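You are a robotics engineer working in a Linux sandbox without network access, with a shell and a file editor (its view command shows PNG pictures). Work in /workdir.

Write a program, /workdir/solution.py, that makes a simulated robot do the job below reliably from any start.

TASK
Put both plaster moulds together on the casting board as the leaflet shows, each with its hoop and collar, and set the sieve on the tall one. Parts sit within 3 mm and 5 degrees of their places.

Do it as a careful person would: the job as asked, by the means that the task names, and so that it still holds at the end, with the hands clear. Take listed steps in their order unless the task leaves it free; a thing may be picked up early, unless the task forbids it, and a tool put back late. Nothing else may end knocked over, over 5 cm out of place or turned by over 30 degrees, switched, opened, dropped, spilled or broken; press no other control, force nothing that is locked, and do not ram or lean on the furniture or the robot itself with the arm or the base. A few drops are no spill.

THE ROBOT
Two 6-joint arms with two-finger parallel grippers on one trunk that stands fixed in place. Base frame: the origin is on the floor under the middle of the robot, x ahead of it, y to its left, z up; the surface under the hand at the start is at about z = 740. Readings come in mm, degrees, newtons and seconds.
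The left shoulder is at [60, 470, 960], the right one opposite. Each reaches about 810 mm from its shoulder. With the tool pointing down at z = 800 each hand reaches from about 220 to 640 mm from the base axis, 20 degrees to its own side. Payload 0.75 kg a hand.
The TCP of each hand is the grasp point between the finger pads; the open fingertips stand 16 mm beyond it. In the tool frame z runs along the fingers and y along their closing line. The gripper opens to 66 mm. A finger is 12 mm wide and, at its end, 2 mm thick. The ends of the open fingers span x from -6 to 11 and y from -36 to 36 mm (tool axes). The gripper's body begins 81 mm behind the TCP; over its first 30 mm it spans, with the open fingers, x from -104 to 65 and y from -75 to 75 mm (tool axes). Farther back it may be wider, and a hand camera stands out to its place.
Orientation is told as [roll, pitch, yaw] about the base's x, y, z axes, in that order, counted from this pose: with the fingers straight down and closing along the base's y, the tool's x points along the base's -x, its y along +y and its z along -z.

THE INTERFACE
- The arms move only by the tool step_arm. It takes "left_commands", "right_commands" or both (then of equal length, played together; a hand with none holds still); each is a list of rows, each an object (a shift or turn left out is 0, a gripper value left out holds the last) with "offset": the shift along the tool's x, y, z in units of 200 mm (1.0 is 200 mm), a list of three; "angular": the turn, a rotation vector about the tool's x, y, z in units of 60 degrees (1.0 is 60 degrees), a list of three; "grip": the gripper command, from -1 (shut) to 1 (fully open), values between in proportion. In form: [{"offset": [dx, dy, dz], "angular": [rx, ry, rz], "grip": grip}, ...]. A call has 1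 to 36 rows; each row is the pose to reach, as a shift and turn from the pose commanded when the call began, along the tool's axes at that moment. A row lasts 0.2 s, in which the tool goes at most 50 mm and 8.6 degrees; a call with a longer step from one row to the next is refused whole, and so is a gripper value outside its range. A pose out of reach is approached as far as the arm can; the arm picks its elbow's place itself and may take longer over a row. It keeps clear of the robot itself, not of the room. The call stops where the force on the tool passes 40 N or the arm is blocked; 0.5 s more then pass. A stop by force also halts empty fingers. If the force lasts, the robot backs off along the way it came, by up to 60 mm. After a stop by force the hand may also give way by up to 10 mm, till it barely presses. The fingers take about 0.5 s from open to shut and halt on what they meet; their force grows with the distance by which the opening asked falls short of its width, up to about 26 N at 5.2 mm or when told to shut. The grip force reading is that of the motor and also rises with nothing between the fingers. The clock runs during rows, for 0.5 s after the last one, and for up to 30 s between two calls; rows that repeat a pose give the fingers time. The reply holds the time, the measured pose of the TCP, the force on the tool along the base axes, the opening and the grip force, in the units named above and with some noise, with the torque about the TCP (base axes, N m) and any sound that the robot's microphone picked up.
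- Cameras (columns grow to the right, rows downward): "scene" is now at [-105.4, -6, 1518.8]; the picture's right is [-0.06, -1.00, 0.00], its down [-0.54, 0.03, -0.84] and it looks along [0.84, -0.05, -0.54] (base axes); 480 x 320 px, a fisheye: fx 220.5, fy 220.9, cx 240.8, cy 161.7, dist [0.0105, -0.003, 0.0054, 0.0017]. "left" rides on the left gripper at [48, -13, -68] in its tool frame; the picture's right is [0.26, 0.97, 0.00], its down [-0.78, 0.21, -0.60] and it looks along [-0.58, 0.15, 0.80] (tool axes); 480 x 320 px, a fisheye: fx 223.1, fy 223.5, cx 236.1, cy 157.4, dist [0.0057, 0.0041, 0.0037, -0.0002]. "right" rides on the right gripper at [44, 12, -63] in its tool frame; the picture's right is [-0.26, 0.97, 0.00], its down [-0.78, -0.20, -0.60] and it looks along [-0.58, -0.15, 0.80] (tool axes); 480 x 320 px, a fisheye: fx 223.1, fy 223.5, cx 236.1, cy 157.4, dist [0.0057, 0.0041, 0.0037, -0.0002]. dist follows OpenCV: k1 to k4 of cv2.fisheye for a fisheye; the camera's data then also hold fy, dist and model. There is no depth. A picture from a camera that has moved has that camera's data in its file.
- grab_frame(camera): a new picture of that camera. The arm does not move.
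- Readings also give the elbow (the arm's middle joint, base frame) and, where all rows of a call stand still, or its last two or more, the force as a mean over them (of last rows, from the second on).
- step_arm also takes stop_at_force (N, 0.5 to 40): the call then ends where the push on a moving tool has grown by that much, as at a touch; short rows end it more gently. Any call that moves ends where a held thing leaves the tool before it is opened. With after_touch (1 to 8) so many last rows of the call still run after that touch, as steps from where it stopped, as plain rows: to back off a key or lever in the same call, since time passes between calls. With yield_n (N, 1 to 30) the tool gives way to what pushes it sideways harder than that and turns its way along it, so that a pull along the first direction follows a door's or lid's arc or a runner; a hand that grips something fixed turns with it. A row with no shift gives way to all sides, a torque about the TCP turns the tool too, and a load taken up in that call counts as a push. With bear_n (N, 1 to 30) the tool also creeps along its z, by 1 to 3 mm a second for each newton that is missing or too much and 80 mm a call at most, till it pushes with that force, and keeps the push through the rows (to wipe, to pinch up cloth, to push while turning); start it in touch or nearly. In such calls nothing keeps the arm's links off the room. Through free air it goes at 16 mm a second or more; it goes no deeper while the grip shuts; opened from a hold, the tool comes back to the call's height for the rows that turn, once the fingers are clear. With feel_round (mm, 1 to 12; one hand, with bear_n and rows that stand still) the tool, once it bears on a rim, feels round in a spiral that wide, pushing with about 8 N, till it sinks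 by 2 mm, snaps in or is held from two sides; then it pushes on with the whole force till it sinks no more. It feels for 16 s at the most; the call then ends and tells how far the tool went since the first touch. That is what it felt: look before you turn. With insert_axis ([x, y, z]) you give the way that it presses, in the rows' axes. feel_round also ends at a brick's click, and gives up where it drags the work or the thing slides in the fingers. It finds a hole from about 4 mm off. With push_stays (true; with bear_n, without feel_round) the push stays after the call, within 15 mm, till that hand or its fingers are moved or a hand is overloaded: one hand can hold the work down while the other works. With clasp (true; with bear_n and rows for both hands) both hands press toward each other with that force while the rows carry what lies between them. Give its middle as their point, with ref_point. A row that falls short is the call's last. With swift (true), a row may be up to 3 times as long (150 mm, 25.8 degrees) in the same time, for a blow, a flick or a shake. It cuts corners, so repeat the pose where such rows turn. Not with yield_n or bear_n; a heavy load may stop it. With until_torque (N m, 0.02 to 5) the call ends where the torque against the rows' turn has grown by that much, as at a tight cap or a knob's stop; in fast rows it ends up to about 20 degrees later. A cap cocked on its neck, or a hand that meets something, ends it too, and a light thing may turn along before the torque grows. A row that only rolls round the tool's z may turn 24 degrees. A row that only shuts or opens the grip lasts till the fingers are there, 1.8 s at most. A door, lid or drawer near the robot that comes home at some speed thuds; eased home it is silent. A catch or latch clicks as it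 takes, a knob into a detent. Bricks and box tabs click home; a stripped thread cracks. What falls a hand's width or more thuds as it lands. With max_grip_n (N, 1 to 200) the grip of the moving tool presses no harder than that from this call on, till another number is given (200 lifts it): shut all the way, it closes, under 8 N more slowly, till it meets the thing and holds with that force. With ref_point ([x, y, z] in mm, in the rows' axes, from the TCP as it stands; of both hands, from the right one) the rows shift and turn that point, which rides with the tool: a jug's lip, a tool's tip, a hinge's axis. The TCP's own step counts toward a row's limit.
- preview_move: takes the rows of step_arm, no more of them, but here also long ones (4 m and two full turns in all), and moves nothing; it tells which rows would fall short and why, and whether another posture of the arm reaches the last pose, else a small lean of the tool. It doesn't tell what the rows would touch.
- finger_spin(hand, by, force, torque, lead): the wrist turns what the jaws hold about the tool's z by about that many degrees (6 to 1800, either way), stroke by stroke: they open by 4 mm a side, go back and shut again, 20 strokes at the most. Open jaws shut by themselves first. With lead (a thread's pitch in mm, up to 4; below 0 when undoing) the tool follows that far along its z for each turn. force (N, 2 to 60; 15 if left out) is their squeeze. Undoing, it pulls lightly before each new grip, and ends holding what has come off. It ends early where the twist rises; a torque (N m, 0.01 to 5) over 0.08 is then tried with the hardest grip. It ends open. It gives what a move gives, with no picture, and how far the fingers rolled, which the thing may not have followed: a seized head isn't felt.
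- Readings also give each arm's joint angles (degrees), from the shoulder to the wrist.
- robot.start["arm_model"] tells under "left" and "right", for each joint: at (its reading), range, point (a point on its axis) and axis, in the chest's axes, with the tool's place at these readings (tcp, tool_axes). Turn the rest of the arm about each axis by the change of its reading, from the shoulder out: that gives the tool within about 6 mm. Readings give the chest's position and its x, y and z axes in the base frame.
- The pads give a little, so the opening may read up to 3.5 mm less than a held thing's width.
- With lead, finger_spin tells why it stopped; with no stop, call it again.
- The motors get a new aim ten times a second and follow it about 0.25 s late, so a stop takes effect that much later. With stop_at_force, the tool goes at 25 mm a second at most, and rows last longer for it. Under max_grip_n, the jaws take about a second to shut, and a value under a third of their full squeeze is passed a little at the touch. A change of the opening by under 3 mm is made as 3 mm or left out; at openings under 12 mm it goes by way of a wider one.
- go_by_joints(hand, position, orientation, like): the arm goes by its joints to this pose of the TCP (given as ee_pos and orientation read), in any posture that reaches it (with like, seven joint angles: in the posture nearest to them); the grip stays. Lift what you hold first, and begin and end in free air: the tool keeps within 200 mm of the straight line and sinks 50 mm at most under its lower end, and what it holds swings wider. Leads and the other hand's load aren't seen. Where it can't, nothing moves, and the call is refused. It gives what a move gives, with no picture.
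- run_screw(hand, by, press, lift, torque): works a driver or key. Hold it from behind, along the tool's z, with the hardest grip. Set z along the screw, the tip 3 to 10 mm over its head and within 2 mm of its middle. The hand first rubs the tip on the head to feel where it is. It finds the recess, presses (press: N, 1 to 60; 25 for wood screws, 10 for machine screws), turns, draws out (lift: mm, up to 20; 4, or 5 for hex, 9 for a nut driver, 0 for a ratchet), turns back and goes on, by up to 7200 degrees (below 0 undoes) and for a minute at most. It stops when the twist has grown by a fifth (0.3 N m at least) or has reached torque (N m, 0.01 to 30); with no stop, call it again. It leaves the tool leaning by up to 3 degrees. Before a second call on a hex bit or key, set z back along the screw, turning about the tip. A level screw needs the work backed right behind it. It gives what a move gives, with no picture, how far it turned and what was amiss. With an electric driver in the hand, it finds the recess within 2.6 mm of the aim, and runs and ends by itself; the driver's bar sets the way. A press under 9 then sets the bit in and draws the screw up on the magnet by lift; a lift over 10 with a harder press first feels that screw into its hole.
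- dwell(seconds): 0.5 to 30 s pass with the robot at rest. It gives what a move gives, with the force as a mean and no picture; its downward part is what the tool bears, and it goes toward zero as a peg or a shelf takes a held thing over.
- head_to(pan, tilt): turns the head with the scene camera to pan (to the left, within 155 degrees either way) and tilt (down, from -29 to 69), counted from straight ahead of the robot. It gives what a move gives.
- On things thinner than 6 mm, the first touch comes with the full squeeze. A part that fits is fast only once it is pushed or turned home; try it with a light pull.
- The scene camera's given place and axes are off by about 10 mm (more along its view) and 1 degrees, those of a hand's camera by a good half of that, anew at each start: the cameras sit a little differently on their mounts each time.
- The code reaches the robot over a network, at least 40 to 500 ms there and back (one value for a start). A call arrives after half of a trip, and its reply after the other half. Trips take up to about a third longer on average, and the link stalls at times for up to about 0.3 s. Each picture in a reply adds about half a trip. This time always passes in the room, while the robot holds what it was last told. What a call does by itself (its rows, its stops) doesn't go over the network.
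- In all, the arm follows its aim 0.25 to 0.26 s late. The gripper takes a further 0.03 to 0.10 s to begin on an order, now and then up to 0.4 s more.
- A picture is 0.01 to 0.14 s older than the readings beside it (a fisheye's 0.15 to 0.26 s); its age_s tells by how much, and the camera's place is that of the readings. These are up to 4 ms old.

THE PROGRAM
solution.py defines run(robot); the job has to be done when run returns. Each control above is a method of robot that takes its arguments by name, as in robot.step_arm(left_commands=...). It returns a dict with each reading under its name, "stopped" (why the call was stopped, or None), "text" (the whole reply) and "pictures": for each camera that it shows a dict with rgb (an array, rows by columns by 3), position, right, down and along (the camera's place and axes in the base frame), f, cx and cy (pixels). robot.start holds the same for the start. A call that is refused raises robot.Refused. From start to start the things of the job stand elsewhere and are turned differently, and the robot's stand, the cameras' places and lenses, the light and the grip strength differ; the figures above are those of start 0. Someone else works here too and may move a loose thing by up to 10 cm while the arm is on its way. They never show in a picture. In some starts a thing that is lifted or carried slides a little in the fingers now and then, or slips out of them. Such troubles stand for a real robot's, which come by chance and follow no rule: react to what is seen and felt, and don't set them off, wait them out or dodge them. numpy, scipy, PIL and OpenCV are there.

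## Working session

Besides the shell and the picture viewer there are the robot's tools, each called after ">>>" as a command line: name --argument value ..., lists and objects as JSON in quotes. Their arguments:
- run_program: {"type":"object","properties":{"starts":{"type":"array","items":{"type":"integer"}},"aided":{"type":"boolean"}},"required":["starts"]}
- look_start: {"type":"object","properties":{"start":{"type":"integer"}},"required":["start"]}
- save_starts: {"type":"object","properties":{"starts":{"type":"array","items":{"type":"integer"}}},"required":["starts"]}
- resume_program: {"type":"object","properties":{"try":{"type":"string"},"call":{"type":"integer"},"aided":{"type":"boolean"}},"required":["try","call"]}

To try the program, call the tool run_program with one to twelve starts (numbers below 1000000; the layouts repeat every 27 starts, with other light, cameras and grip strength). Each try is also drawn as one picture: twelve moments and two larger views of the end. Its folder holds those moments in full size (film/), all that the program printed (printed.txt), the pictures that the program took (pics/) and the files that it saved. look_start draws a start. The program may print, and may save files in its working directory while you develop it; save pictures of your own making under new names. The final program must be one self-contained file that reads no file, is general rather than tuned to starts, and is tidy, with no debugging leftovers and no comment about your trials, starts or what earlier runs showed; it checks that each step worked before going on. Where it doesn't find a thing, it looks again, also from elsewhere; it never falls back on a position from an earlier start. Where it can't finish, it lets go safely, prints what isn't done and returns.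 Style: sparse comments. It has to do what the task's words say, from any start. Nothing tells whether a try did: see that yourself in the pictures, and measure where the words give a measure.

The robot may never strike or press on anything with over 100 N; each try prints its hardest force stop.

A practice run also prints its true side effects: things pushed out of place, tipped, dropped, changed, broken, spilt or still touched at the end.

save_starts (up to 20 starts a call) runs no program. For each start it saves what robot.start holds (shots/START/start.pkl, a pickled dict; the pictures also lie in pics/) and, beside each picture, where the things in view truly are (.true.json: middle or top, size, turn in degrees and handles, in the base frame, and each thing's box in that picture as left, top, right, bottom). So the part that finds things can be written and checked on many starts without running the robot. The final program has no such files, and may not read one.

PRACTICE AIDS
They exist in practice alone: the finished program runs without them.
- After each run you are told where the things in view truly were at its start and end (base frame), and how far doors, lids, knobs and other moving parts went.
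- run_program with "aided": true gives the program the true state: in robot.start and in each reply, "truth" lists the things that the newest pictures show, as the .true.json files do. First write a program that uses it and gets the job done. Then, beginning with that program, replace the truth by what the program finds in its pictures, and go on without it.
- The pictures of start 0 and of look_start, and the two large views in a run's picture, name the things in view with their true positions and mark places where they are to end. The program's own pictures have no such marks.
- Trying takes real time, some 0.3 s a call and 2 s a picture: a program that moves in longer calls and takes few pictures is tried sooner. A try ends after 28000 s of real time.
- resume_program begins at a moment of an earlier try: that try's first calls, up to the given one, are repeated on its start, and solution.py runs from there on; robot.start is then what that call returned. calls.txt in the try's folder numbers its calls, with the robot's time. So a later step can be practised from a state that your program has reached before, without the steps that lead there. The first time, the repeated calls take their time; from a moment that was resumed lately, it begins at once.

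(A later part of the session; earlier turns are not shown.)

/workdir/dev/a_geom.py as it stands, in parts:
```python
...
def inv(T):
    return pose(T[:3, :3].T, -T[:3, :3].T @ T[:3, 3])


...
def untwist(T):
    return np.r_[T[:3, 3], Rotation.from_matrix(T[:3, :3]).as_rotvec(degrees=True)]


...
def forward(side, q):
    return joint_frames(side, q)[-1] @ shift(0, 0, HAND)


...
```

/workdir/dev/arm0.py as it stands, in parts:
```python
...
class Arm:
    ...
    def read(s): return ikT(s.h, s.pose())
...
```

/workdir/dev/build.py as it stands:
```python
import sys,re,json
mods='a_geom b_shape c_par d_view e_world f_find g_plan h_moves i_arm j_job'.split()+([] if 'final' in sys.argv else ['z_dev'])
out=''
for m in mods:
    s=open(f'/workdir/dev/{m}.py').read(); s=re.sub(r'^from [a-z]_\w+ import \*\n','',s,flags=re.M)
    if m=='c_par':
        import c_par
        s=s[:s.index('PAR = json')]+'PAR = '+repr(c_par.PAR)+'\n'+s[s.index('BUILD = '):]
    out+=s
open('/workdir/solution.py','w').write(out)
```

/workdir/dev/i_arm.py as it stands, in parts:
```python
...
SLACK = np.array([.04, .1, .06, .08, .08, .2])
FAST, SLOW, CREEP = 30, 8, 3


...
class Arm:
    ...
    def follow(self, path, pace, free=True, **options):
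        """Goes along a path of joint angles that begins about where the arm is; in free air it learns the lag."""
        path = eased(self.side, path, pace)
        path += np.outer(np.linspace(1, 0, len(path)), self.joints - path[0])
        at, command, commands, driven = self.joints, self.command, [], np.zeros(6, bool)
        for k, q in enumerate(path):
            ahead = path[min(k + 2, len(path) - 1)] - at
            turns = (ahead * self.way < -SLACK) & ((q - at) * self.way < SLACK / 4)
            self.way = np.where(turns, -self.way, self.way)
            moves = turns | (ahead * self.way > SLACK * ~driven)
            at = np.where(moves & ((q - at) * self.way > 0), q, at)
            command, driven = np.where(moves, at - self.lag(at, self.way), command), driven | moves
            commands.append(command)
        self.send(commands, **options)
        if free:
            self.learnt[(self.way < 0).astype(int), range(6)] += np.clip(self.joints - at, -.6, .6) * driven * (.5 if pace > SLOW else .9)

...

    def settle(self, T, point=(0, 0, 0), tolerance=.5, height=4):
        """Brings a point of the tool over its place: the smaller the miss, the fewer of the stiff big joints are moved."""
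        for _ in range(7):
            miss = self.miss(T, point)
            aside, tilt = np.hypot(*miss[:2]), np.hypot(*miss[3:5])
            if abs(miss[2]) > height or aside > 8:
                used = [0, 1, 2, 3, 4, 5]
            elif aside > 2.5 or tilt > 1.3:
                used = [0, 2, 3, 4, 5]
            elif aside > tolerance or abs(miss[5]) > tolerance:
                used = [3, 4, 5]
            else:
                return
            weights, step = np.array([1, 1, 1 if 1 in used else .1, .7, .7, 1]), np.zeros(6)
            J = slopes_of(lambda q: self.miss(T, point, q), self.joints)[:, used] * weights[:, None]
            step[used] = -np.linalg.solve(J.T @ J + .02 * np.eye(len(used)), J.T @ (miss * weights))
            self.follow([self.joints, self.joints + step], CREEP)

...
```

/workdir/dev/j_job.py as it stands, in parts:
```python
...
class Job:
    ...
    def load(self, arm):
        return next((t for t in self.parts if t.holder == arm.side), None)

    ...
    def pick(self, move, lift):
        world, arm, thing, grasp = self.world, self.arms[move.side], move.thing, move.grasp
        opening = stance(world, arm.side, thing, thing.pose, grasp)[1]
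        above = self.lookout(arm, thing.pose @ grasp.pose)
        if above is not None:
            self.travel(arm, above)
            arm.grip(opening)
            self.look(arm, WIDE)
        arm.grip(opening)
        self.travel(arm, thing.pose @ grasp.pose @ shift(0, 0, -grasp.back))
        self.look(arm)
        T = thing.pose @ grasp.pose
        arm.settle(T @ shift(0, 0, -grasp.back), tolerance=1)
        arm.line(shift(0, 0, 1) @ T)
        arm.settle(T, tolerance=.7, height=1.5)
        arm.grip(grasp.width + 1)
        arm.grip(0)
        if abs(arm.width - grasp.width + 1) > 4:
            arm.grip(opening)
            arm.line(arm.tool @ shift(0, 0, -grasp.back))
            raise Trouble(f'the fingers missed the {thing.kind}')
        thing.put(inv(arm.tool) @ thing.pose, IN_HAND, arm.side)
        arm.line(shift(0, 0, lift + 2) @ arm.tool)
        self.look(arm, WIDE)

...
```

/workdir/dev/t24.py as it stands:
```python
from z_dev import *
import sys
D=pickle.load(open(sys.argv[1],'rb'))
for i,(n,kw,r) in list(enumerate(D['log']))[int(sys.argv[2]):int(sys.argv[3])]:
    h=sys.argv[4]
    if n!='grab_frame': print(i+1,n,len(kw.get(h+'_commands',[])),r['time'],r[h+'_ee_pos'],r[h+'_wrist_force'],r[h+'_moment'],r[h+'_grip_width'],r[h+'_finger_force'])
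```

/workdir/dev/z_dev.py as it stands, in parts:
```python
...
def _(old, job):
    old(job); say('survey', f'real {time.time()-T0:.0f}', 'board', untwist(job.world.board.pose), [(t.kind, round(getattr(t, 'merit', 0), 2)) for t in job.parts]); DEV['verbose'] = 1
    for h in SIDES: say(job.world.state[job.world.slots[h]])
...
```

>>> run_program --starts '[19]' --aided true

```text
start 19: the program ran to its end; ended at 103 s after 79 calls; force stops 0; side effects: none; picture: runs/016_start19/film.png
truly, at the start (base frame, mm): vase mould foot middle [575.0, 240.0, 756.0], turned -82.0 degrees; vase mould quarter middle [350.0, 411.0, 790.0], turned 99.0 degrees; vase mould quarter middle [313.0, 305.0, 790.0], turned 119.0 degrees; vase mould quarter middle [295.0, 87.0, 790.0], turned 120.0 degrees; vase mould quarter middle [306.0, -109.0, 790.0], turned 47.0 degrees; red hoop middle [604.0, 423.0, 748.0], turned -65.0 degrees; vase mould collar middle [403.0, 201.0, 755.0], turned 93.0 degrees; yellow slip sieve middle [686.0, -467.0, 757.0], turned 40.0 degrees; egg cup mould foot middle [597.0, -300.0, 756.0], turned -80.0 degrees; egg cup mould half middle [317.0, -13.0, 770.0], turned -59.0 degrees; egg cup mould half middle [311.0, -299.0, 770.0], turned -85.0 degrees; blue hoop middle [425.0, -421.0, 748.0], turned -133.0 degrees; egg cup mould collar middle [326.0, -198.0, 752.0], turned 95.0 degrees
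truly, at the end (base frame, mm): vase mould foot middle [575.0, 240.0, 756.0], turned -82.0 degrees; vase mould quarter middle [350.0, 411.0, 790.0], turned 99.0 degrees; vase mould quarter middle [313.0, 305.0, 790.0], turned 119.0 degrees; vase mould quarter middle [295.0, 87.0, 790.0], turned 120.0 degrees; vase mould quarter middle [306.0, -109.0, 790.0], turned 47.0 degrees; red hoop middle [604.0, 423.0, 748.0], turned -65.0 degrees; vase mould collar middle [403.0, 201.0, 755.0], turned 93.0 degrees; yellow slip sieve middle [686.0, -467.0, 757.0], turned 40.0 degrees; egg cup mould foot middle [597.0, -300.0, 756.0], turned -80.0 degrees; egg cup mould half middle [317.0, -13.0, 770.0], turned -59.0 degrees; egg cup mould half middle [311.0, -299.0, 770.0], turned -85.0 degrees; blue hoop middle [425.0, -421.0, 748.0], turned -133.0 degrees; egg cup mould collar middle [326.0, -198.0, 752.0], turned 95.0 degrees; leaflet middle [793.0, 39.0, 873.0], turned -88.0 degrees
-0.15] [-0.24  0.73 -0.17 -0.11  1.5  -0.08]
j5hold [-0.07  1.02  0.59  0.14 -0.47 -0.15] [-0.24  0.71 -0.11 -0.11  1.47 -0.08]
dwell [-0.07  1.02  0.61  0.14 -0.47 -0.15] [-0.24  0.71 -0.09 -0.11  1.48 -0.08]
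j5hold [-0.06  1.03  0.62  0.14 -0.48 -0.14] [-0.23  0.72 -0.08 -0.11  1.62 -0.06]
dwell [-0.06  1.01  0.7   0.14 -0.5  -0.14] [-0.23  0.7  -0.   -0.11  1.59 -0.06]
j5hold [-0.08  1.03  0.68  0.14 -0.37 -0.13] [-0.25  0.72 -0.02 -0.11  1.88 -0.06]
dwell [-0.09  1.03  0.7   0.14 -0.37 -0.14] [-0.26  0.72 -0.   -0.11  1.88 -0.06]
j5force [-0.09  1.02  0.71  0.14 -0.51 -0.14] [-0.26  0.71  0.01 -0.11  1.89 -0.06]
j5force [-0.08  1.03  0.72  0.17 -0.26 -0.12] [-0.25  0.72  0.02 -0.08  2.29 -0.04]
j5force [-0.08  1.02  0.71  0.17 -0.4  -0.12] [-0.25  0.71  0.01 -0.08  2.29 -0.04]
j5force [-0.08  1.04  0.71  0.13 -0.18 -0.14] [-0.25  0.73  0.01 -0.12  2.66 -0.07]
j5force [-0.08  1.03  0.68  0.13 -0.33 -0.14] [-0.25  0.72 -0.02 -0.12  2.66 -0.07]
j5force [-0.1   1.04  0.56  0.19 -0.09 -0.15] [-0.27  0.73 -0.14 -0.06  3.06 -0.08]
j5force [-0.12  1.05  0.49  0.18 -0.14 -0.16] [-0.29  0.74 -0.21 -0.07  3.16 -0.08]
j5force [-0.12  1.05  0.49  0.18 -0.29 -0.16] [-0.29  0.74 -0.21 -0.07  3.16 -0.08]
j3 [-0.11  1.06  0.98  0.11 -0.19 -0.13] [-0.28  0.75 -0.22 -0.14  3.26 -0.06]
dwell [-0.12  1.06  0.91  0.09 -0.18 -0.14] [-0.29  0.75 -0.29 -0.16  3.26 -0.06]
j3 [-0.09  1.07  1.02  0.1  -0.06 -0.14] [-0.26  0.76 -0.68 -0.15  3.39 -0.07]
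dwell [-0.1   1.05  0.99  0.13 -0.09 -0.15] [-0.27  0.74 -0.71 -0.12  3.35 -0.08]
j3 [-0.1   1.08  0.76  0.13  0.03 -0.13] [-0.27  0.77 -1.44 -0.12  3.48 -0.06]
dwell [-0.09  1.08  0.69  0.12  0.04 -0.13] [-0.26  0.77 -1.51 -0.13  3.48 -0.06]
j3 [-0.09  1.07  0.79  0.13  0.03 -0.15] [-0.26  0.76 -1.91 -0.12  3.47 -0.08]
dwell [-0.09  1.09  0.71  0.13  0.06 -0.15] [-0.26  0.78 -1.99 -0.12  3.5  -0.08]
j3 [-0.12  1.1   0.67  0.13  0.03 -0.15] [-0.29  0.79 -2.53 -0.12  3.47 -0.07]
dwell [-0.12  1.11  0.59  0.11  0.03 -0.15] [-0.29  0.8  -2.61 -0.14  3.48 -0.07]
j3 [-0.12  1.12  0.71  0.14  0.16 -0.16] [-0.29  0.81 -2.99 -0.11  3.6  -0.09]
dwell [-0.12  1.13  0.62  0.16  0.15 -0.18] [-0.29  0.82 -3.08 -0.09  3.59 -0.1 ]
j3 [-0.11  1.16  0.61  0.12  0.12 -0.14] [-0.28  0.85 -3.59 -0.13  3.57 -0.07]
dwell [-0.11  1.16  0.56  0.12  0.12 -0.14] [-0.28  0.84 -3.64 -0.13  3.56 -0.07]
j3 [-0.11  1.13  0.94  0.11  0.08 -0.16] [-0.28  0.82 -3.76 -0.14  3.52 -0.08]
dwell [-0.12  1.12  0.89  0.13  0.07 -0.16] [-0.29  0.81 -3.81 -0.12  3.52 -0.09]
```

```bash
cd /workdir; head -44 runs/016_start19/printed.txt
```

```text
dwell [ 0.06  0.66  0.21  0.05  0.51 -0.13] [-0.11  0.35 -0.49 -0.2   0.36 -0.05]
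dwell [ 0.05  0.7   0.11  0.05  0.55 -0.13] [-0.12  0.39 -0.59 -0.2   0.4  -0.06]
dwell [ 0.05  0.69  0.08  0.05  0.55 -0.13] [-0.12  0.38 -0.62 -0.2   0.39 -0.06]
dwell [ 0.05  0.73  0.02  0.03  0.54 -0.13] [-0.12  0.41 -0.68 -0.22  0.38 -0.06]
dwell [ 0.05  0.73 -0.    0.03  0.53 -0.13] [-0.12  0.42 -0.7  -0.22  0.38 -0.06]
dwell [ 0.04  0.74 -0.01  0.03  0.52 -0.14] [-0.13  0.43 -0.71 -0.22  0.37 -0.06]
still [ 0.03  0.77 -0.03  0.03  0.52 -0.14] [-0.14  0.46 -0.73 -0.22  0.37 -0.07]
still [ 0.03  0.78 -0.03  0.03  0.52 -0.14] [-0.14  0.47 -0.73 -0.22  0.37 -0.07]
still [ 0.02  0.8  -0.02  0.02  0.51 -0.14] [-0.15  0.48 -0.72 -0.23  0.36 -0.07]
still [ 0.02  0.8  -0.02  0.02  0.51 -0.14] [-0.15  0.49 -0.72 -0.23  0.35 -0.07]
still [ 0.02  0.82 -0.02  0.02  0.5  -0.15] [-0.15  0.51 -0.72 -0.23  0.34 -0.07]
still [ 0.01  0.85 -0.06  0.03  0.53 -0.1 ] [-0.16  0.54 -0.76 -0.22  0.37 -0.03]
still [-0.    0.85 -0.04  0.04  0.5  -0.11] [-0.17  0.54 -0.74 -0.21  0.35 -0.03]
still [-0.    0.87 -0.05  0.04  0.51 -0.11] [-0.17  0.56 -0.75 -0.21  0.36 -0.03]
still5 [-0.02  0.89 -0.06  0.05  0.5  -0.12] [-0.19  0.58 -0.76 -0.2   0.34 -0.04]
still5 [-0.03  0.91 -0.06  0.05  0.48 -0.12] [-0.2   0.6  -0.76 -0.2   0.33 -0.05]
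still5 [-0.03  0.93 -0.05  0.05  0.47 -0.12] [-0.2   0.62 -0.75 -0.2   0.32 -0.05]
still5 [-0.03  0.94 -0.06  0.05  0.46 -0.12] [-0.2   0.63 -0.76 -0.2   0.31 -0.05]
j5 [-0.04  0.96 -0.08  0.05  0.3  -0.13] [-0.21  0.65 -0.78 -0.2   0.29 -0.05]
dwell [-0.05  0.97 -0.04  0.06  0.31 -0.13] [-0.22  0.66 -0.74 -0.19  0.3  -0.05]
j5 [-0.05  0.97 -0.02  0.06  0.16 -0.13] [-0.22  0.66 -0.72 -0.19  0.3  -0.06]
dwell [-0.06  0.97  0.06  0.11  0.12 -0.15] [-0.23  0.66 -0.64 -0.14  0.26 -0.07]
j5 [-0.07  0.98  0.08  0.11 -0.04 -0.15] [-0.24  0.67 -0.62 -0.14  0.26 -0.07]
dwell [-0.06  0.99  0.1   0.13 -0.   -0.15] [-0.23  0.68 -0.6  -0.12  0.29 -0.07]
j5 [-0.06  0.99  0.11  0.13 -0.15 -0.14] [-0.23  0.68 -0.59 -0.12  0.29 -0.07]
dwell [-0.06  0.98  0.17  0.11 -0.14 -0.13] [-0.23  0.67 -0.53 -0.14  0.3  -0.06]
j5 [-0.06  1.    0.38  0.12 -0.34 -0.13] [-0.23  0.69 -0.32 -0.13  0.25 -0.05]
dwell [-0.06  1.01  0.39  0.14 -0.31 -0.13] [-0.23  0.7  -0.31 -0.11  0.28 -0.05]
j5 [-0.04  1.02  0.4   0.1  -0.45 -0.16] [-0.21  0.71 -0.3  -0.15  0.29 -0.08]
dwell [-0.04  1.04  0.37  0.12 -0.37 -0.16] [-0.21  0.73 -0.33 -0.13  0.37 -0.08]
j5 [-0.04  1.01  0.47  0.13 -0.51 -0.15] [-0.21  0.7  -0.23 -0.12  0.39 -0.08]
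dwell [-0.03  1.    0.52  0.11 -0.38 -0.14] [-0.2   0.69 -0.18 -0.14  0.51 -0.06]
j5 [-0.04  1.04  0.54  0.1  -0.35 -0.13] [-0.21  0.73 -0.16 -0.15  0.7  -0.05]
dwell [-0.04  1.06  0.49  0.12 -0.27 -0.13] [-0.21  0.75 -0.21 -0.13  0.78 -0.05]
j5hold [-0.08  1.03  0.51  0.14 -0.2  -0.14] [-0.25  0.72 -0.19 -0.11  0.99 -0.07]
dwell [-0.08  1.03  0.51  0.14 -0.2  -0.14] [-0.25  0.72 -0.19 -0.11  0.99 -0.07]
j5hold [-0.08  1.03  0.52  0.14 -0.35 -0.14] [-0.25  0.72 -0.18 -0.11  1.   -0.07]
dwell [-0.09  1.03  0.53  0.14 -0.35 -0.14] [-0.26  0.72 -0.17 -0.11  1.   -0.07]
j5hold [-0.08  1.03  0.51  0.14 -0.23 -0.13] [-0.25  0.72 -0.19 -0.11  1.26 -0.05]
dwell [-0.08  1.03  0.51  0.14 -0.23 -0.13] [-0.25  0.72 -0.19 -0.11  1.27 -0.05]
j5hold [-0.09  1.04  0.51  0.15 -0.35 -0.13] [-0.26  0.73 -0.19 -0.1   1.29 -0.05]
dwell [-0.09  1.05  0.54  0.15 -0.35 -0.13] [-0.26  0.73 -0.16 -0.1   1.29 -0.05]
j5hold [-0.07  1.04  0.53  0.14 -0.29 -0.15] [-0.24  0.73 -0.17 -0.11  1.5  -0.08]
dwell [-0.07  1.04  0.53  0.14 -0.29 -0.15] [-0.24  0.73 -0.17 -0.11  1.5  -0.08]
```

```bash
cd /workdir/dev; cat > t26.py <<'E'
from i_arm import *
import pickle
np.set_printoptions(suppress=True,linewidth=220,precision=2)
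for run in ('015_start19','015_start3'):
    D=pickle.load(open(f'../runs/{run}/id.pkl','rb'))
    C=np.array([d[1][-1] for d in D]); R=np.array([d[2] for d in D]); tags=[d[0] for d in D]
    for names in (('one','lin3'),('ease','slow')):
        I=np.array([i for i,t in enumerate(tags) if t in names]); E=(R-C)[I]; S=np.sign(C[I]-C[I-1])
        for j in range(6):
            for s in (1,-1): E[S[:,j]==s,j]-=E[S[:,j]==s,j].mean()
        X=np.array([np.r_[(forward('left',R[i])-forward('left',R[i]-e))[:3,3],untwist(forward('left',R[i])@inv(forward('left',R[i]-e)))[3:]] for i,e in zip(I,E)])
        c=np.corrcoef(E.T); print(run,names,'joint sd',E.std(0),'corr 23 25 35 46',c[1,2].round(2),c[1,4].round(2),c[2,4].round(2),c[3,5].round(2),'cart sd',X.std(0),'auto',np.array([np.corrcoef(x[1:],x[:-1])[0,1] for x in E.T]))
E
python3 t26.py
```

```text
015_start19 ('one', 'lin3') joint sd [0.08 0.19 0.29 0.13 0.23 0.19] corr 23 25 35 46 -0.88 0.67 -0.82 -0.61 cart sd [0.73 0.65 0.91 0.13 0.15 0.12] auto [-0.19  0.51  0.28 -0.03  0.1  -0.16]
015_start19 ('ease', 'slow') joint sd [0.07 0.15 0.19 0.14 0.17 0.18] corr 23 25 35 46 -0.39 0.4 -0.48 -0.62 cart sd [0.65 0.57 1.5  0.19 0.18 0.13] auto [-0.09 -0.24  0.11 -0.26 -0.05 -0.08]
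015_start3 ('one', 'lin3') joint sd [0.09 0.27 0.43 0.15 0.33 0.19] corr 23 25 35 46 -0.82 0.76 -0.76 -0.68 cart sd [1.   0.95 1.65 0.23 0.23 0.14] auto [ 0.04  0.45  0.34 -0.16  0.35 -0.18]
015_start3 ('ease', 'slow') joint sd [0.08 0.17 0.23 0.14 0.2  0.17] corr 23 25 35 46 -0.63 0.6 -0.77 -0.71 cart sd [0.62 0.55 1.39 0.17 0.17 0.13] auto [ 0.06  0.19  0.2   0.    0.19 -0.05]
```

```bash
cd /workdir/dev; python3 - <<'E'
s=open('i_arm.py').read()
s=s.replace("np.clip(self.joints - at, -.6, .6) * driven * (.5 if pace > SLOW else .9)","np.clip(self.joints - at, -1, 1) * driven * LEARNING")
s=s.replace("FAST, SLOW, CREEP = 30, 8, 3\n","LEARNING = np.array([.25, .5, .25, .25, .25, .25])\nFAST, SLOW, CREEP = 30, 8, 4\n")
s=s.replace("tolerance=.5, height=4","tolerance=.9, height=4").replace("for _ in range(7):\n            miss","for _ in range(6):\n            miss").replace("elif aside > 2.5 or tilt > 1.3","elif aside > 3 or tilt > 1.5")
open('i_arm.py','w').write(s)
s=open('j_job.py').read()
s=s.replace("tolerance=1)","tolerance=1.5)").replace("tolerance=.7, height=1.5","tolerance=1.2, height=1.8")
open('j_job.py','w').write(s)
s=open('z_dev.py').read()
s=s.replace("; DEV['verbose'] = 1","").replace("round(getattr(t, 'merit', 0), 2)","float(round(getattr(t, 'merit', 0), 2))")
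open('z_dev.py','w').write(s)
E
python3 build.py
```

```text
(no output)
```

>>> run_program --starts '[3,22,23]' --aided true

```text
start 3: the program ran to its end; ended at 459 s after 212 calls; force stops 0; side effects: none; picture: runs/017_start3/film.png
truly, at the start (base frame, mm): vase mould foot middle [566.0, 210.0, 756.0], turned -97.0 degrees; vase mould quarter middle [305.0, 254.0, 790.0], turned 161.0 degrees; vase mould quarter middle [360.0, 359.0, 790.0], turned -105.0 degrees; vase mould quarter middle [300.0, -28.0, 790.0], turned -26.0 degrees; vase mould quarter middle [381.0, 96.0, 790.0], turned -92.0 degrees; red hoop middle [656.0, 412.0, 748.0], turned 43.0 degrees; vase mould collar middle [426.0, 242.0, 755.0], turned 170.0 degrees; yellow slip sieve middle [384.0, -322.0, 757.0], turned -141.0 degrees; egg cup mould foot middle [522.0, -288.0, 756.0], turned -147.0 degrees; egg cup mould half middle [305.0, -251.0, 770.0], turned -90.0 degrees; egg cup mould half middle [300.0, -440.0, 770.0], turned 148.0 degrees; blue hoop middle [526.0, -478.0, 748.0], turned 3.0 degrees; egg cup mould collar middle [649.0, -457.0, 752.0], turned -172.0 degrees
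truly, at the end (base frame, mm): vase mould foot middle [476.0, 20.0, 772.0], turned -90.0 degrees; vase mould quarter middle [305.0, 254.0, 790.0], turned 161.0 degrees; vase mould quarter middle [374.0, 356.0, 790.0], turned -112.0 degrees; vase mould quarter middle [300.0, -28.0, 790.0], turned -26.0 degrees; vase mould quarter middle [381.0, 96.0, 790.0], turned -92.0 degrees; red hoop middle [656.0, 412.0, 748.0], turned 43.0 degrees; vase mould collar middle [426.0, 242.0, 755.0], turned 170.0 degrees; yellow slip sieve middle [384.0, -322.0, 757.0], turned -141.0 degrees; egg cup mould foot middle [474.0, -131.0, 772.0], turned -90.0 degrees; egg cup mould half middle [493.0, -131.0, 802.0], turned 90.0 degrees; egg cup mould half middle [456.0, -131.0, 802.0], turned -89.0 degrees; blue hoop middle [526.0, -478.0, 748.0], turned 3.0 degrees; egg cup mould collar middle [649.0, -457.0, 752.0], turned -172.0 degrees
 -0.02  0.03 -0.01]
[171 381s]      moved half [-1.3 -1.1 -4.  -2.8  0.8 -0.6]
[171 381s]   width 15.4 inhand-nominal [-0.7 -0.9  3.   0.8 -2.7  0. ]
[175 393s] look22 ha*:0.34 bo:0.95 vf:0.87 ef:0.56 ha:0.26 play [-0.02 -0.03 -0.03 -0.02 -0.01 -0.  ]
[175 393s]      moved half [ 0.4  0.1  0.6 -1.1 -0.8  0.2]
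[182 403s]   settle [-0.6 -1.2 -1.1 -0.4  0.   0.2] -> [ 0.5 -1.1 -0.1  0.2 -0.1 -0.1] 6
[184 405s] look23 ha*:0.33 bo:0.91 vf:0.87 ef:0.51 ha:0.32 play [-0.01 -0.06 -0.01 -0.    0.02  0.02]
[184 405s]      moved half [ 0.  -0.  -0.  -0.1 -0.1 -0.2]
[189 412s]   settle [ 0.9 -1.2 -0.2  0.1 -0.2  0.1] -> [ 0.2 -0.8 -0.1  0.6  0.2 -0.2] 5
[195 420s] look24 bo:0.85 vf:0.84 ef:0.80 ha:0.40 ha:0.45 play [-0.02 -0.02 -0.02 -0.01  0.01  0.05]
[195 420s]      moved half [ 1.   1.2  0.8  1.2 -1.2 -1.5]
[195 420s]   PUT seated [-2.8 -1.4 -3.7  0.3  1.  -0.4] error [-0.1  0.8  4.2  1.4 -0.2 -1.3] est [ 460.2 -129.9  807.8] truth {'centre': [456.0, -131.0, 802.0], 'yaw': -89.0, 'tilt': 0, 'foot_top_z': [772.0, 832.0]}
[196 430s] PICK quarter left at [364.2 359.3 793.3] lean 25 w 31.2 cost 2.8 to [479.9  20.5 770.2] real 327
[200 439s] look25 qu:0.81 qu:0.76 qu:0.73 vc:0.76 play [ 0.06  0.02  0.03  0.03  0.01 -0.02]
[204 445s] look26 qu:0.80 qu:0.74 qu:0.76 vc:0.67 play [ 0.05 -0.    0.01 -0.    0.01 -0.01]
[204 445s]   settle [-0.9  1.1 -0.6  0.6  0.6 -0.3] -> [-0.9  1.1 -0.6  0.6  0.6 -0.3] 0
[208 452s]   settle [-1.7  1.7 -2.7  0.2  0.3 -0.2] -> [ 0.4  0.   1.1 -0.  -0.3 -0. ] 3
[212 458s] Traceback (most recent call last):
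  File "solution.py", line 1370, in run
    try: _run(Rec(robot))
         ~~~~^^^^^^^^^^^^
  File "solution.py", line 1308, in run
    Job(robot).run()
    ~~~~~~~~~~~~~~^^
  File "solution.py", line 1302, in run
    self.fill(place)
    ~~~~~~~~~^^^^^^^
  File "solution.py", line 1295, in fill
    self.pick(move, LIFT)
    ~~~~~~~~~^^^^^^^^^^^^
  File "solution.py", line 1336, in <lambda>
    old = getattr(cls, name); setattr(cls, name, lambda self, *a, **k: f(old, self, *a, **k))
                                                                       ~^^^^^^^^^^^^^^^^^^^^
  File "solution.py", line 1359, in _
    old(job, move, *a, **k); say('  width', job.arms[move.side].width, 'inhand-nominal', untwist(move.thing.pose @ move.grasp.pose))
    ~~~^^^^^^^^^^^^^^^^^^^^
  File "solution.py", line 1252, in pick
    raise Trouble(f'the fingers missed the {thing.kind}')
<run_path>.Trouble: the fingers missed the quarter

[212 458s] end real 344

start 22: the program ran to its end; ended at 369 s after 162 calls; force stops 0; side effects: none; picture: runs/017_start22/film.png
truly, at the start (base frame, mm): vase mould foot middle [575.0, 175.0, 756.0], turned -92.0 degrees; vase mould quarter middle [338.0, 263.0, 790.0], turned -163.0 degrees; vase mould quarter middle [440.0, 244.0, 790.0], turned -7.0 degrees; vase mould quarter middle [315.0, -29.0, 790.0], turned 179.0 degrees; vase mould quarter middle [418.0, 129.0, 790.0], turned 151.0 degrees; red hoop middle [554.0, 361.0, 748.0], turned 147.0 degrees; vase mould collar middle [322.0, 417.0, 755.0], turned 62.0 degrees; yellow slip sieve middle [363.0, -447.0, 757.0], turned -145.0 degrees; egg cup mould foot middle [313.0, -310.0, 756.0], turned -172.0 degrees; egg cup mould half middle [325.0, -124.0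, 770.0], turned -135.0 degrees; egg cup mould half middle [606.0, -145.0, 770.0], turned -107.0 degrees; blue hoop middle [522.0, -503.0, 748.0], turned 104.0 degrees; egg cup mould collar middle [548.0, -306.0, 752.0], turned -18.0 degrees
truly, at the end (base frame, mm): vase mould foot middle [475.0, 20.0, 772.0], turned -90.0 degrees; vase mould quarter middle [338.0, 263.0, 790.0], turned -163.0 degrees; vase mould quarter middle [440.0, 244.0, 790.0], turned -7.0 degrees; vase mould quarter middle [315.0, -29.0, 790.0], turned 179.0 degrees; vase mould quarter middle [418.0, 129.0, 790.0], turned 151.0 degrees; red hoop middle [554.0, 361.0, 748.0], turned 147.0 degrees; vase mould collar middle [322.0, 417.0, 755.0], turned 62.0 degrees; yellow slip sieve middle [363.0, -447.0, 757.0], turned -145.0 degrees; egg cup mould foot middle [474.0, -131.0, 772.0], turned -90.0 degrees; egg cup mould half middle [325.0, -124.0, 770.0], turned -135.0 degrees; egg cup mould half middle [493.0, -131.0, 802.0], turned 90.0 degrees; blue hoop middle [522.0, -503.0, 748.0], turned 104.0 degrees; egg cup mould collar middle [548.0, -306.0, 752.0], turned -18.0 degrees; leaflet middle [794.0, -31.0, 873.0], turned -83.0 degrees
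:0.70 play [-0.07  0.   -0.03  0.01 -0.06  0.03]
[122 300s]      moved efoot [-0. -0. -0. -0. -0. -0.]
[124 302s]   settle [-1.8  0.3 -2.3  0.   0.2  0.1] -> [-0.6 -0.1 -3.1 -0.1 -0.1  0.2] 2
[130 310s] look11 bo:0.93 vf:0.81 ef:0.74 ha:0.72 qu:0.68 play [-0.05 -0.01  0.    0.01 -0.04  0.01]
[130 310s]   PUT seated [-0.6 -0.1 -0.6 -0.2  0.1  0.1] error [-0.6  0.8  0.8  0.1  0.  -0.1] est [ 475.2 -131.1  772. ] truth {'centre': [474.0, -131.0, 772.0], 'yaw': -90.0, 'tilt': 0, 'foot_top_z': [756.0, 788.0]}
[130 310s] PICK half right at [ 607.  -145.8  773.2] lean 15 w 15.2 cost 7.7 to [ 475.2 -131.1  770.3] real 243
[135 323s] look12 bo:0.84 vf:0.87 ef:0.85 ha:0.69 play [ 0.05 -0.03 -0.05 -0.04 -0.07 -0.02]
[140 331s] look13 bo:0.63 vf:0.87 ef:0.82 ha:0.64 play [-0.   -0.05 -0.03 -0.08 -0.03  0.01]
[140 331s]   settle [ 0.7 -0.5 -0.  -0.1  0.2 -0. ] -> [ 0.7 -0.5 -0.  -0.1  0.2 -0. ] 0
[141 334s]   settle [ 0.3 -0.3 -0.9 -0.1  0.2  0.2] -> [ 0.3 -0.3 -0.9 -0.1  0.2  0.2] 0
[146 340s] look14 ha*:0.68 bo:0.70 vf:0.86 ef:0.81 qu:0.89 play [-0.01 -0.01 -0.04 -0.08 -0.04 -0.  ]
[146 340s]      moved half [-0.5 -1.3 -0.6  0.2 -1.4 -0.2]
[146 340s]   width 15.1 inhand-nominal [ 0.5 -0.4  1.1 -1.6  0.4  0.2]
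[152 355s] look15 ha*:0.70 bo:0.81 ef:0.79 play [ 0.11 -0.05  0.02  0.07  0.08 -0.01]
[152 355s]      moved half [-0.1  0.1  0.2 -0.  -0.3 -0.3]
[154 358s]   settle [-0.7 -1.3 -0.7 -0.4  0.1  0.3] -> [ 0.2 -0.1  0.5 -0.2 -0.3 -0.1] 1
[156 360s] look16 ha*:0.70 bo:0.82 ef:0.78 play [ 0.08 -0.05  0.01  0.06  0.06 -0.03]
[156 360s]      moved half [-0.1  0.   0.  -0.   0.  -0.1]
[156 360s]   settle [ 0.4  0.   0.9 -0.2 -0.4  0. ] -> [ 0.4  0.   0.9 -0.2 -0.4  0. ] 0
[162 369s] look17 bo:0.83 ef:0.80 ha:0.71 play [ 0.06 -0.02  0.06  0.05  0.13 -0.03]
[162 369s]   PUT seated [ 0.5 -0.2 -2.3  0.  -0.3 -0.1] error [ 0.7 -0.6  1.6 -0.2 -0.2  0.3] est [ 493.8 -131.4  805.2] truth {'centre': [493.0, -131.0, 802.0], 'yaw': 90.0, 'tilt': 0, 'foot_top_z': [772.0, 832.0]}
[162 369s] Traceback (most recent call last):
  File "solution.py", line 1370, in run
    try: _run(Rec(robot))
         ~~~~^^^^^^^^^^^^
  File "solution.py", line 1308, in run
    Job(robot).run()
    ~~~~~~~~~~~~~~^^
  File "solution.py", line 1302, in run
    self.fill(place)
    ~~~~~~~~~^^^^^^^
  File "solution.py", line 1287, in fill
    detour = plan_detour(world, spare[0], LIFT, goals, place.entry)
                                ~~~~~^^^
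IndexError: list index out of range

[162 369s] end real 286

start 23: the program ran to its end; ended at 384 s after 175 calls; force stops 0; side effects: none; picture: runs/017_start23/film.png
truly, at the start (base frame, mm): vase mould foot middle [658.0, 306.0, 756.0], turned -68.0 degrees; vase mould quarter middle [353.0, 436.0, 790.0], turned 161.0 degrees; vase mould quarter middle [350.0, 324.0, 790.0], turned -120.0 degrees; vase mould quarter middle [304.0, 215.0, 790.0], turned 81.0 degrees; vase mould quarter middle [337.0, 99.0, 790.0], turned -3.0 degrees; red hoop middle [493.0, 493.0, 748.0], turned 91.0 degrees; vase mould collar middle [480.0, 263.0, 755.0], turned -21.0 degrees; yellow slip sieve middle [357.0, -404.0, 757.0], turned 176.0 degrees; egg cup mould foot middle [597.0, -253.0, 756.0], turned -164.0 degrees; egg cup mould half middle [325.0, -190.0, 770.0], turned -178.0 degrees; egg cup mould half middle [406.0, -293.0, 770.0], turned 97.0 degrees; blue hoop middle [569.0, -402.0, 748.0], turned -89.0 degrees; egg cup mould collar middle [302.0, -81.0, 752.0], turned 5.0 degrees
truly, at the end (base frame, mm): vase mould foot middle [475.0, 70.0, 772.0], turned -90.0 degrees; vase mould quarter middle [353.0, 436.0, 790.0], turned 161.0 degrees; vase mould quarter middle [350.0, 324.0, 790.0], turned -120.0 degrees; vase mould quarter middle [304.0, 215.0, 790.0], turned 81.0 degrees; vase mould quarter middle [337.0, 99.0, 790.0], turned -3.0 degrees; red hoop middle [493.0, 493.0, 748.0], turned 91.0 degrees; vase mould collar middle [480.0, 263.0, 755.0], turned -21.0 degrees; yellow slip sieve middle [357.0, -404.0, 757.0], turned 176.0 degrees; egg cup mould foot middle [475.0, -81.0, 772.0], turned -90.0 degrees; egg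 cup mould half middle [308.0, -267.0, 770.0], turned -178.0 degrees; egg cup mould half middle [493.0, -81.0, 802.0], turned 90.0 degrees; blue hoop middle [569.0, -402.0, 748.0], turned -89.0 degrees; egg cup mould collar middle [302.0, -81.0, 752.0], turned 5.0 degrees
0.06  0.02 -0.   -0.03 -0.01  0.01]
[148 334s]      moved half [ 1.5 -0.4  1.5  0.3 -3.4  1.6]
[148 334s]   width 14.4 inhand-nominal [ 0.2  0.3 -2.2  2.2 -1.3 -1.9]
[152 344s] look16 ha*:0.60 bo:0.92 vf:0.90 ef:0.75 qu:0.58 play [ 0.01  0.01  0.01  0.   -0.01 -0.01]
[152 344s]      moved half [ 0.8  0.4 -1.1 -0.8  2.   0.1]
[153 347s]   settle [-0.3  0.5 -0.3  0.  -0.3  0.2] -> [-0.3  0.5 -0.3  0.  -0.3  0.2] 0
[155 349s] look17 ha*:0.57 bo:0.94 vf:0.89 ef:0.76 qu:0.56 play [-0.    0.01  0.01 -0.   -0.01 -0.01]
[155 349s]      moved half [-0.1 -0.1  0.1 -0.   0.1  0. ]
[155 349s]   settle [-0.1  0.6 -0.8  0.  -0.4  0.1] -> [-0.1  0.6 -0.8  0.  -0.4  0.1] 0
[161 358s] look18 bo:0.93 vf:0.84 ef:0.76 ha:0.62 play [ 0.01 -0.    0.01  0.01  0.    0.  ]
[161 358s]      moved half [ 0.3 -0.5 -0.9  0.  -0.2 -0.4]
[161 358s]   PUT seated [ 0.5 -1.  -1.8 -0.1 -0.1 -0.1] error [ 0.5  0.2  1.6  0.2  0.1 -0.2] est [494.5 -79.9 805.1] truth {'centre': [493.0, -81.0, 802.0], 'yaw': 90.0, 'tilt': 0, 'foot_top_z': [772.0, 832.0]}
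[161 358s] PICK half right at [ 326.1 -189.5  773.4] lean 0 w 15.0 cost 1.1 to [475.9 -80.  770.3] real 273
[165 366s] look19 bo:0.73 ha:0.82 ec:0.81 si:0.95 play [ 0.01  0.06  0.05  0.01 -0.01  0.02]
[170 375s] look20 bo:0.64 ha:0.00 ec:0.67 si:0.88 play [-0.06  0.08  0.06 -0.02 -0.02  0.02]
[170 375s]   settle [-0.9  0.3  1.1 -0.1  0.   0. ] -> [-0.9  0.3  1.1 -0.1  0.   0. ] 0
[171 378s]   settle [-0.6 -0.5 -1.1  0.  -0.1 -0.4] -> [-0.6 -0.5 -1.1  0.  -0.1 -0.4] 0
[175 384s] Traceback (most recent call last):
  File "solution.py", line 1370, in run
    try: _run(Rec(robot))
         ~~~~^^^^^^^^^^^^
  File "solution.py", line 1308, in run
    Job(robot).run()
    ~~~~~~~~~~~~~~^^
  File "solution.py", line 1302, in run
    self.fill(place)
    ~~~~~~~~~^^^^^^^
  File "solution.py", line 1295, in fill
    self.pick(move, LIFT)
    ~~~~~~~~~^^^^^^^^^^^^
  File "solution.py", line 1336, in <lambda>
    old = getattr(cls, name); setattr(cls, name, lambda self, *a, **k: f(old, self, *a, **k))
                                                                       ~^^^^^^^^^^^^^^^^^^^^
  File "solution.py", line 1359, in _
    old(job, move, *a, **k); say('  width', job.arms[move.side].width, 'inhand-nominal', untwist(move.thing.pose @ move.grasp.pose))
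    ~~~^^^^^^^^^^^^^^^^^^^^
  File "solution.py", line 1252, in pick
    raise Trouble(f'the fingers missed the {thing.kind}')
<run_path>.Trouble: the fingers missed the half

[175 384s] end real 287
```

```bash
cd /workdir/dev; cat > show.py <<'E'
import sys,cv2,numpy as np,glob
run=glob.glob(f'/workdir/runs/{sys.argv[1]}*')[0]; ims=[]
for a in sys.argv[2:]:
    im=cv2.imread(f'{run}/v{int(a):03d}.jpg' if a.isdigit() else sorted(glob.glob(f'{run}/film/*'))[int(a[1:])] if a[0]=='f' else f'{run}/{a}')
    ims.append(cv2.resize(im,(720,480) if len(sys.argv)<7 else (600,400),interpolation=cv2.INTER_AREA))
n=2 if len(ims)<5 else 3
while len(ims)%n and len(ims)>1: ims.append(ims[0]*0)
cv2.imwrite('/workdir/tmp/a.png',np.vstack([np.hstack(ims[i:i+n]) for i in range(0,len(ims),n)]))
E
grep -v "moved" ../runs/017_start3/printed.txt | cut -c1-200 | head -64; python3 show.py 017_start3 18 20 21 22 24 26; python3 t24.py ../runs/017_start3/log.pkl 204 212 left
```

```text
[59 146s] survey real 110 board [479.  -50.6 740.   -0.   -0.   -0.2] [('vfoot', 0.8), ('efoot', 0.72), ('half', 0.89), ('half', 0.86), ('quarter', 0.91), ('quarter', 0.88), ('quarter', 0.78), ('quart
[59 146s] [  0.2  -0.    0.1  -0.8  -1.9   1.1  -0.7  -2.  -12.7   0.    0.1  -0.5  -1.8   0.9   0.3]
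[59 146s] [-0.7  0.1 -0.5  1.5  0.6 -2.5  3.4  0.2  5.4 -0.1  0.1 -0.1  2.2  0.6 -0.8]
[59 146s] PICK vfoot left at [570.3 209.4 756.3] lean 20 w 43.5 cost 4.2 to [479.2  19.4 755. ] real 115
[63 179s] look1 vf:0.76 qu:0.76 vc:0.63 play [ 0.   -0.    0.04  0.05  0.03 -0.  ]
[68 188s] look2 bo:0.79 vf:0.74 qu:0.67 vc:0.66 play [ 0.02  0.01 -0.01  0.03 -0.01 -0.01]
[68 188s]   settle [-0.4 -0.9 -0.2 -0.   0.1 -0.2] -> [-0.4 -0.9 -0.2 -0.   0.1 -0.2] 0
[69 190s]   settle [-0.4 -0.6 -0.7 -0.3  0.1 -0.1] -> [-0.4 -0.6 -0.7 -0.3  0.1 -0.1] 0
[74 197s] look3 vf*:0.69 bo:0.77 qu:0.86 vc:0.70 play [ 0.05  0.02 -0.    0.   -0.    0.02]
[74 197s]   width 43.2 inhand-nominal [ 2.2  0.1 -0.6  0.   0.  -0.2]
[79 208s] look4 vf*:0.68 bo:0.81 qu:0.92 play [-0.05  0.06  0.01  0.01 -0.03  0.01]
[81 211s]   settle [ 2.9 -0.9  2.7 -0.3 -0.6 -0. ] -> [ 0.7 -0.2  1.1 -0.3 -0.1  0.1] 1
[83 213s] look5 vf*:0.69 bo:0.86 play [-0.02  0.02  0.04  0.01  0.02  0.01]
[83 213s]   settle [ 0.6 -0.4  1.1 -0.3 -0.1  0.1] -> [ 0.6 -0.4  1.1 -0.3 -0.1  0.1] 0
[89 222s] look6 bo:0.87 vf:0.77 qu:0.74 play [-0.01  0.02  0.02  0.02  0.   -0.  ]
[89 222s]   PUT seated [ 0.6 -0.4 -1.1 -0.   0.1  0.1] error [-0.5 -0.8  0.8 -0.1  0.1  0. ] est [479.4  19.4 772. ] truth {'centre': [476.0, 20.0, 772.0], 'yaw': -90.0, 'tilt': 0, 'foot_top_z': [756.
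[90 233s] PICK efoot right at [ 524.3 -288.6  756.5] lean 5 w 27.5 cost 3.2 to [ 478.1 -130.2  755. ] real 166
[94 240s] look7 bo:0.87 ef:0.83 bh:0.89 play [ 0.02  0.02  0.01 -0.   -0.01 -0.05]
[99 249s] look8 bo:0.73 ef:0.79 bh:0.89 play [ 0.05  0.04  0.    0.01 -0.01 -0.03]
[100 251s]   settle [ 0.5  1.4  0.7  0.1 -0.3 -0. ] -> [-0.1 -0.1  0.8 -0.3 -0.2 -0. ] 1
[101 253s]   settle [ 0.5  0.8 -0.8 -0.  -0.2 -0. ] -> [ 0.5  0.8 -0.8 -0.  -0.2 -0. ] 0
[106 260s] look9 ef*:0.77 bo:0.74 bh:0.91 play [ 0.02  0.04  0.02  0.01 -0.   -0.01]
[106 260s]   width 27.0 inhand-nominal [ 0.2 -0.2  1.   0.2 -0.2 -0.1]
[111 271s] look10 ef*:0.73 bo:0.88 vf:0.85 play [ 0.01  0.01 -0.05  0.01 -0.05 -0.01]
[112 273s]   settle [ 0.  -0.3  1.1  0.1 -0.1 -0. ] -> [ 0.  -0.3  1.1  0.1 -0.1 -0. ] 0
[114 274s] look11 ef*:0.75 bo:0.91 vf:0.84 play [ 0.01  0.02 -0.04  0.02 -0.05  0.02]
[114 274s]   settle [ 0.5 -0.4  1.9  0.1 -0.2 -0. ] -> [ 0.5 -0.4  1.9  0.1 -0.2 -0. ] 0
[120 283s] look12 bo:0.96 vf:0.86 ef:0.77 play [-0.    0.   -0.03  0.01 -0.02  0.  ]
[120 283s]   PUT seated [-0.3 -0.2 -0.7 -0.   0.2  0.2] error [ 0.3 -0.6  0.6  0.4 -0.1 -0.1] est [ 477.9 -130.3  771.8] truth {'centre': [474.0, -130.0, 772.0], 'yaw': -90.0, 'tilt': 0, 'foot_top_z':
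[120 283s] PICK half right at [ 308.4 -250.2  773.5] lean 5 w 15.2 cost 1.6 to [ 477.9 -130.3  770.3] real 211
[124 294s] look13 bo:0.76 ha:0.69 si:0.91 play [-0.02 -0.02 -0.07 -0.02 -0.04 -0.02]
[130 308s] look14 bo:0.71 vf:0.67 ha:0.71 si:0.95 play [ 0.02 -0.01 -0.08 -0.01 -0.02 -0.06]
[131 310s]   settle [-1.9 -0.1 -0.8 -0.3  0.2  0.4] -> [-0.3  0.2 -0.3 -0.2 -0.3 -0.1] 1
[132 312s]   settle [-0.1 -0.6 -1.8 -0.   0.   0.1] -> [-0.1 -0.6 -1.8 -0.   0.   0.1] 0
[137 319s] look15 ha*:0.60 vf:0.62 si:0.94 play [ 0.02 -0.04 -0.02  0.02  0.   -0.01]
[137 319s]   width 14.0 inhand-nominal [ 1.3  0.4  1.8 -0.8  0.6  1.3]
[143 336s] look16 ha*:0.63 bo:0.78 vf:0.91 ef:0.73 qu:0.67 si:0.79 play [ 0.06  0.01 -0.01  0.06  0.    0.03]
[146 341s]   settle [-1.4  0.2 -2.8 -0.1  0.4 -0.1] -> [ 0.7  0.2 -1.  -0.2 -0.1  0. ] 2
[148 343s] look17 ha*:0.63 bo:0.79 vf:0.89 ef:0.72 qu:0.60 si:0.81 play [ 0.05  0.   -0.02  0.05 -0.01  0.01]
[148 343s]   settle [ 0.3 -0.  -1.  -0.2 -0.1 -0.1] -> [ 0.3 -0.  -1.  -0.2 -0.1 -0.1] 0
[154 352s] look18 bo:0.80 vf:0.91 ef:0.76 ha:0.48 qu:0.70 si:0.87 play [ 0.05 -0.   -0.01 -0.    0.    0.02]
[154 352s]   PUT seated [ 0.3 -0.4 -1.6 -0.4 -0.1  0.1] error [ 1.2 -0.9 -1.4 -0.8 -2.   1.4] est [ 495.9 -130.7  802.7] truth {'centre': [493.0, -131.0, 802.0], 'yaw': 91.0, 'tilt': 0, 'foot_top_z': 
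[154 352s] PICK half right at [ 302.6 -439.9  773.4] lean 5 w 15.2 cost 1.6 to [ 477.8 -130.6  770.3] real 264
[158 361s] look19 ha:0.75 si:0.94 play [-0.04  0.05  0.07 -0.05  0.03 -0.  ]
[163 369s] look20 ha:0.77 si:0.94 play [ 0.04  0.06  0.04 -0.    0.02 -0.01]
[163 369s]   settle [ 1.1 -0.2  0.2  0.2 -0.  -0.2] -> [ 1.1 -0.2  0.2  0.2 -0.  -0.2] 0
[166 375s]   settle [ 1.1 -1.1 -1.3 -0.1 -0.1 -0.1] -> [ 0.6 -0.3  0.9 -0.  -0.   0.4] 2
[171 381s] look21 ha*:0.50 si:0.94 play [-0.    0.04  0.07 -0.02  0.03 -0.01]
[171 381s]   width 15.4 inhand-nominal [-0.7 -0.9  3.   0.8 -2.7  0. ]
[175 393s] look22 ha*:0.34 bo:0.95 vf:0.87 ef:0.56 ha:0.26 play [-0.02 -0.03 -0.03 -0.02 -0.01 -0.  ]
[182 403s]   settle [-0.6 -1.2 -1.1 -0.4  0.   0.2] -> [ 0.5 -1.1 -0.1  0.2 -0.1 -0.1] 6
[184 405s] look23 ha*:0.33 bo:0.91 vf:0.87 ef:0.51 ha:0.32 play [-0.01 -0.06 -0.01 -0.    0.02  0.02]
[189 412s]   settle [ 0.9 -1.2 -0.2  0.1 -0.2  0.1] -> [ 0.2 -0.8 -0.1  0.6  0.2 -0.2] 5
[195 420s] look24 bo:0.85 vf:0.84 ef:0.80 ha:0.40 ha:0.45 play [-0.02 -0.02 -0.02 -0.01  0.01  0.05]
[195 420s]   PUT seated [-2.8 -1.4 -3.7  0.3  1.  -0.4] error [-0.1  0.8  4.2  1.4 -0.2 -1.3] est [ 460.2 -129.9  807.8] truth {'centre': [456.0, -131.0, 802.0], 'yaw': -89.0, 'tilt': 0, 'foot_top_z':
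[196 430s] PICK quarter left at [364.2 359.3 793.3] lean 25 w 31.2 cost 2.8 to [479.9  20.5 770.2] real 327
[200 439s] look25 qu:0.81 qu:0.76 qu:0.73 vc:0.76 play [ 0.06  0.02  0.03  0.03  0.01 -0.02]
[204 445s] look26 qu:0.80 qu:0.74 qu:0.76 vc:0.67 play [ 0.05 -0.    0.01 -0.    0.01 -0.01]
[204 445s]   settle [-0.9  1.1 -0.6  0.6  0.6 -0.3] -> [-0.9  1.1 -0.6  0.6  0.6 -0.3] 0
[208 452s]   settle [-1.7  1.7 -2.7  0.2  0.3 -0.2] -> [ 0.4  0.   1.1 -0.  -0.3 -0. ] 3
[212 458s] Traceback (most recent call last):
  File "solution.py", line 1370, in run
    try: _run(Rec(robot))
         ~~~~^^^^^^^^^^^^
205 step_arm 9 447.9 [366.1, 345.2, 839.0] [0.9, -1.1, 3.8] [0.12, 0.2, 0.13] 47.2 0.1
206 step_arm 4 449.4 [365.8, 345.6, 837.2] [-0.2, -1.7, 3.8] [0.07, 0.11, 0.06] 47.2 0.0
207 step_arm 3 450.7 [363.6, 348.6, 836.6] [-1.7, 0.6, 2.0] [-0.17, -0.15, -0.11] 47.2 0.1
208 step_arm 3 452.0 [364.0, 346.9, 835.2] [0.9, 0.4, 2.8] [0.2, 0.12, 0.0] 47.2 0.0
209 step_arm 2 453.3 [364.0, 346.7, 834.0] [2.5, -1.2, 3.3] [0.2, 0.13, 0.05] 32.1 0.5
210 step_arm 2 454.6 [363.7, 346.8, 833.8] [-3.0, 1.4, 1.2] [-0.15, -0.15, -0.1] 24.6 32.9
211 step_arm 2 455.9 [363.8, 347.1, 833.7] [0.3, -0.8, 3.0] [0.01, 0.05, 0.07] 46.7 0.0
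212 step_arm 9 458.4 [363.5, 332.4, 863.5] [-1.5, 2.1, -6.6] [-0.11, -0.15, -0.14] 46.7 0.1
```

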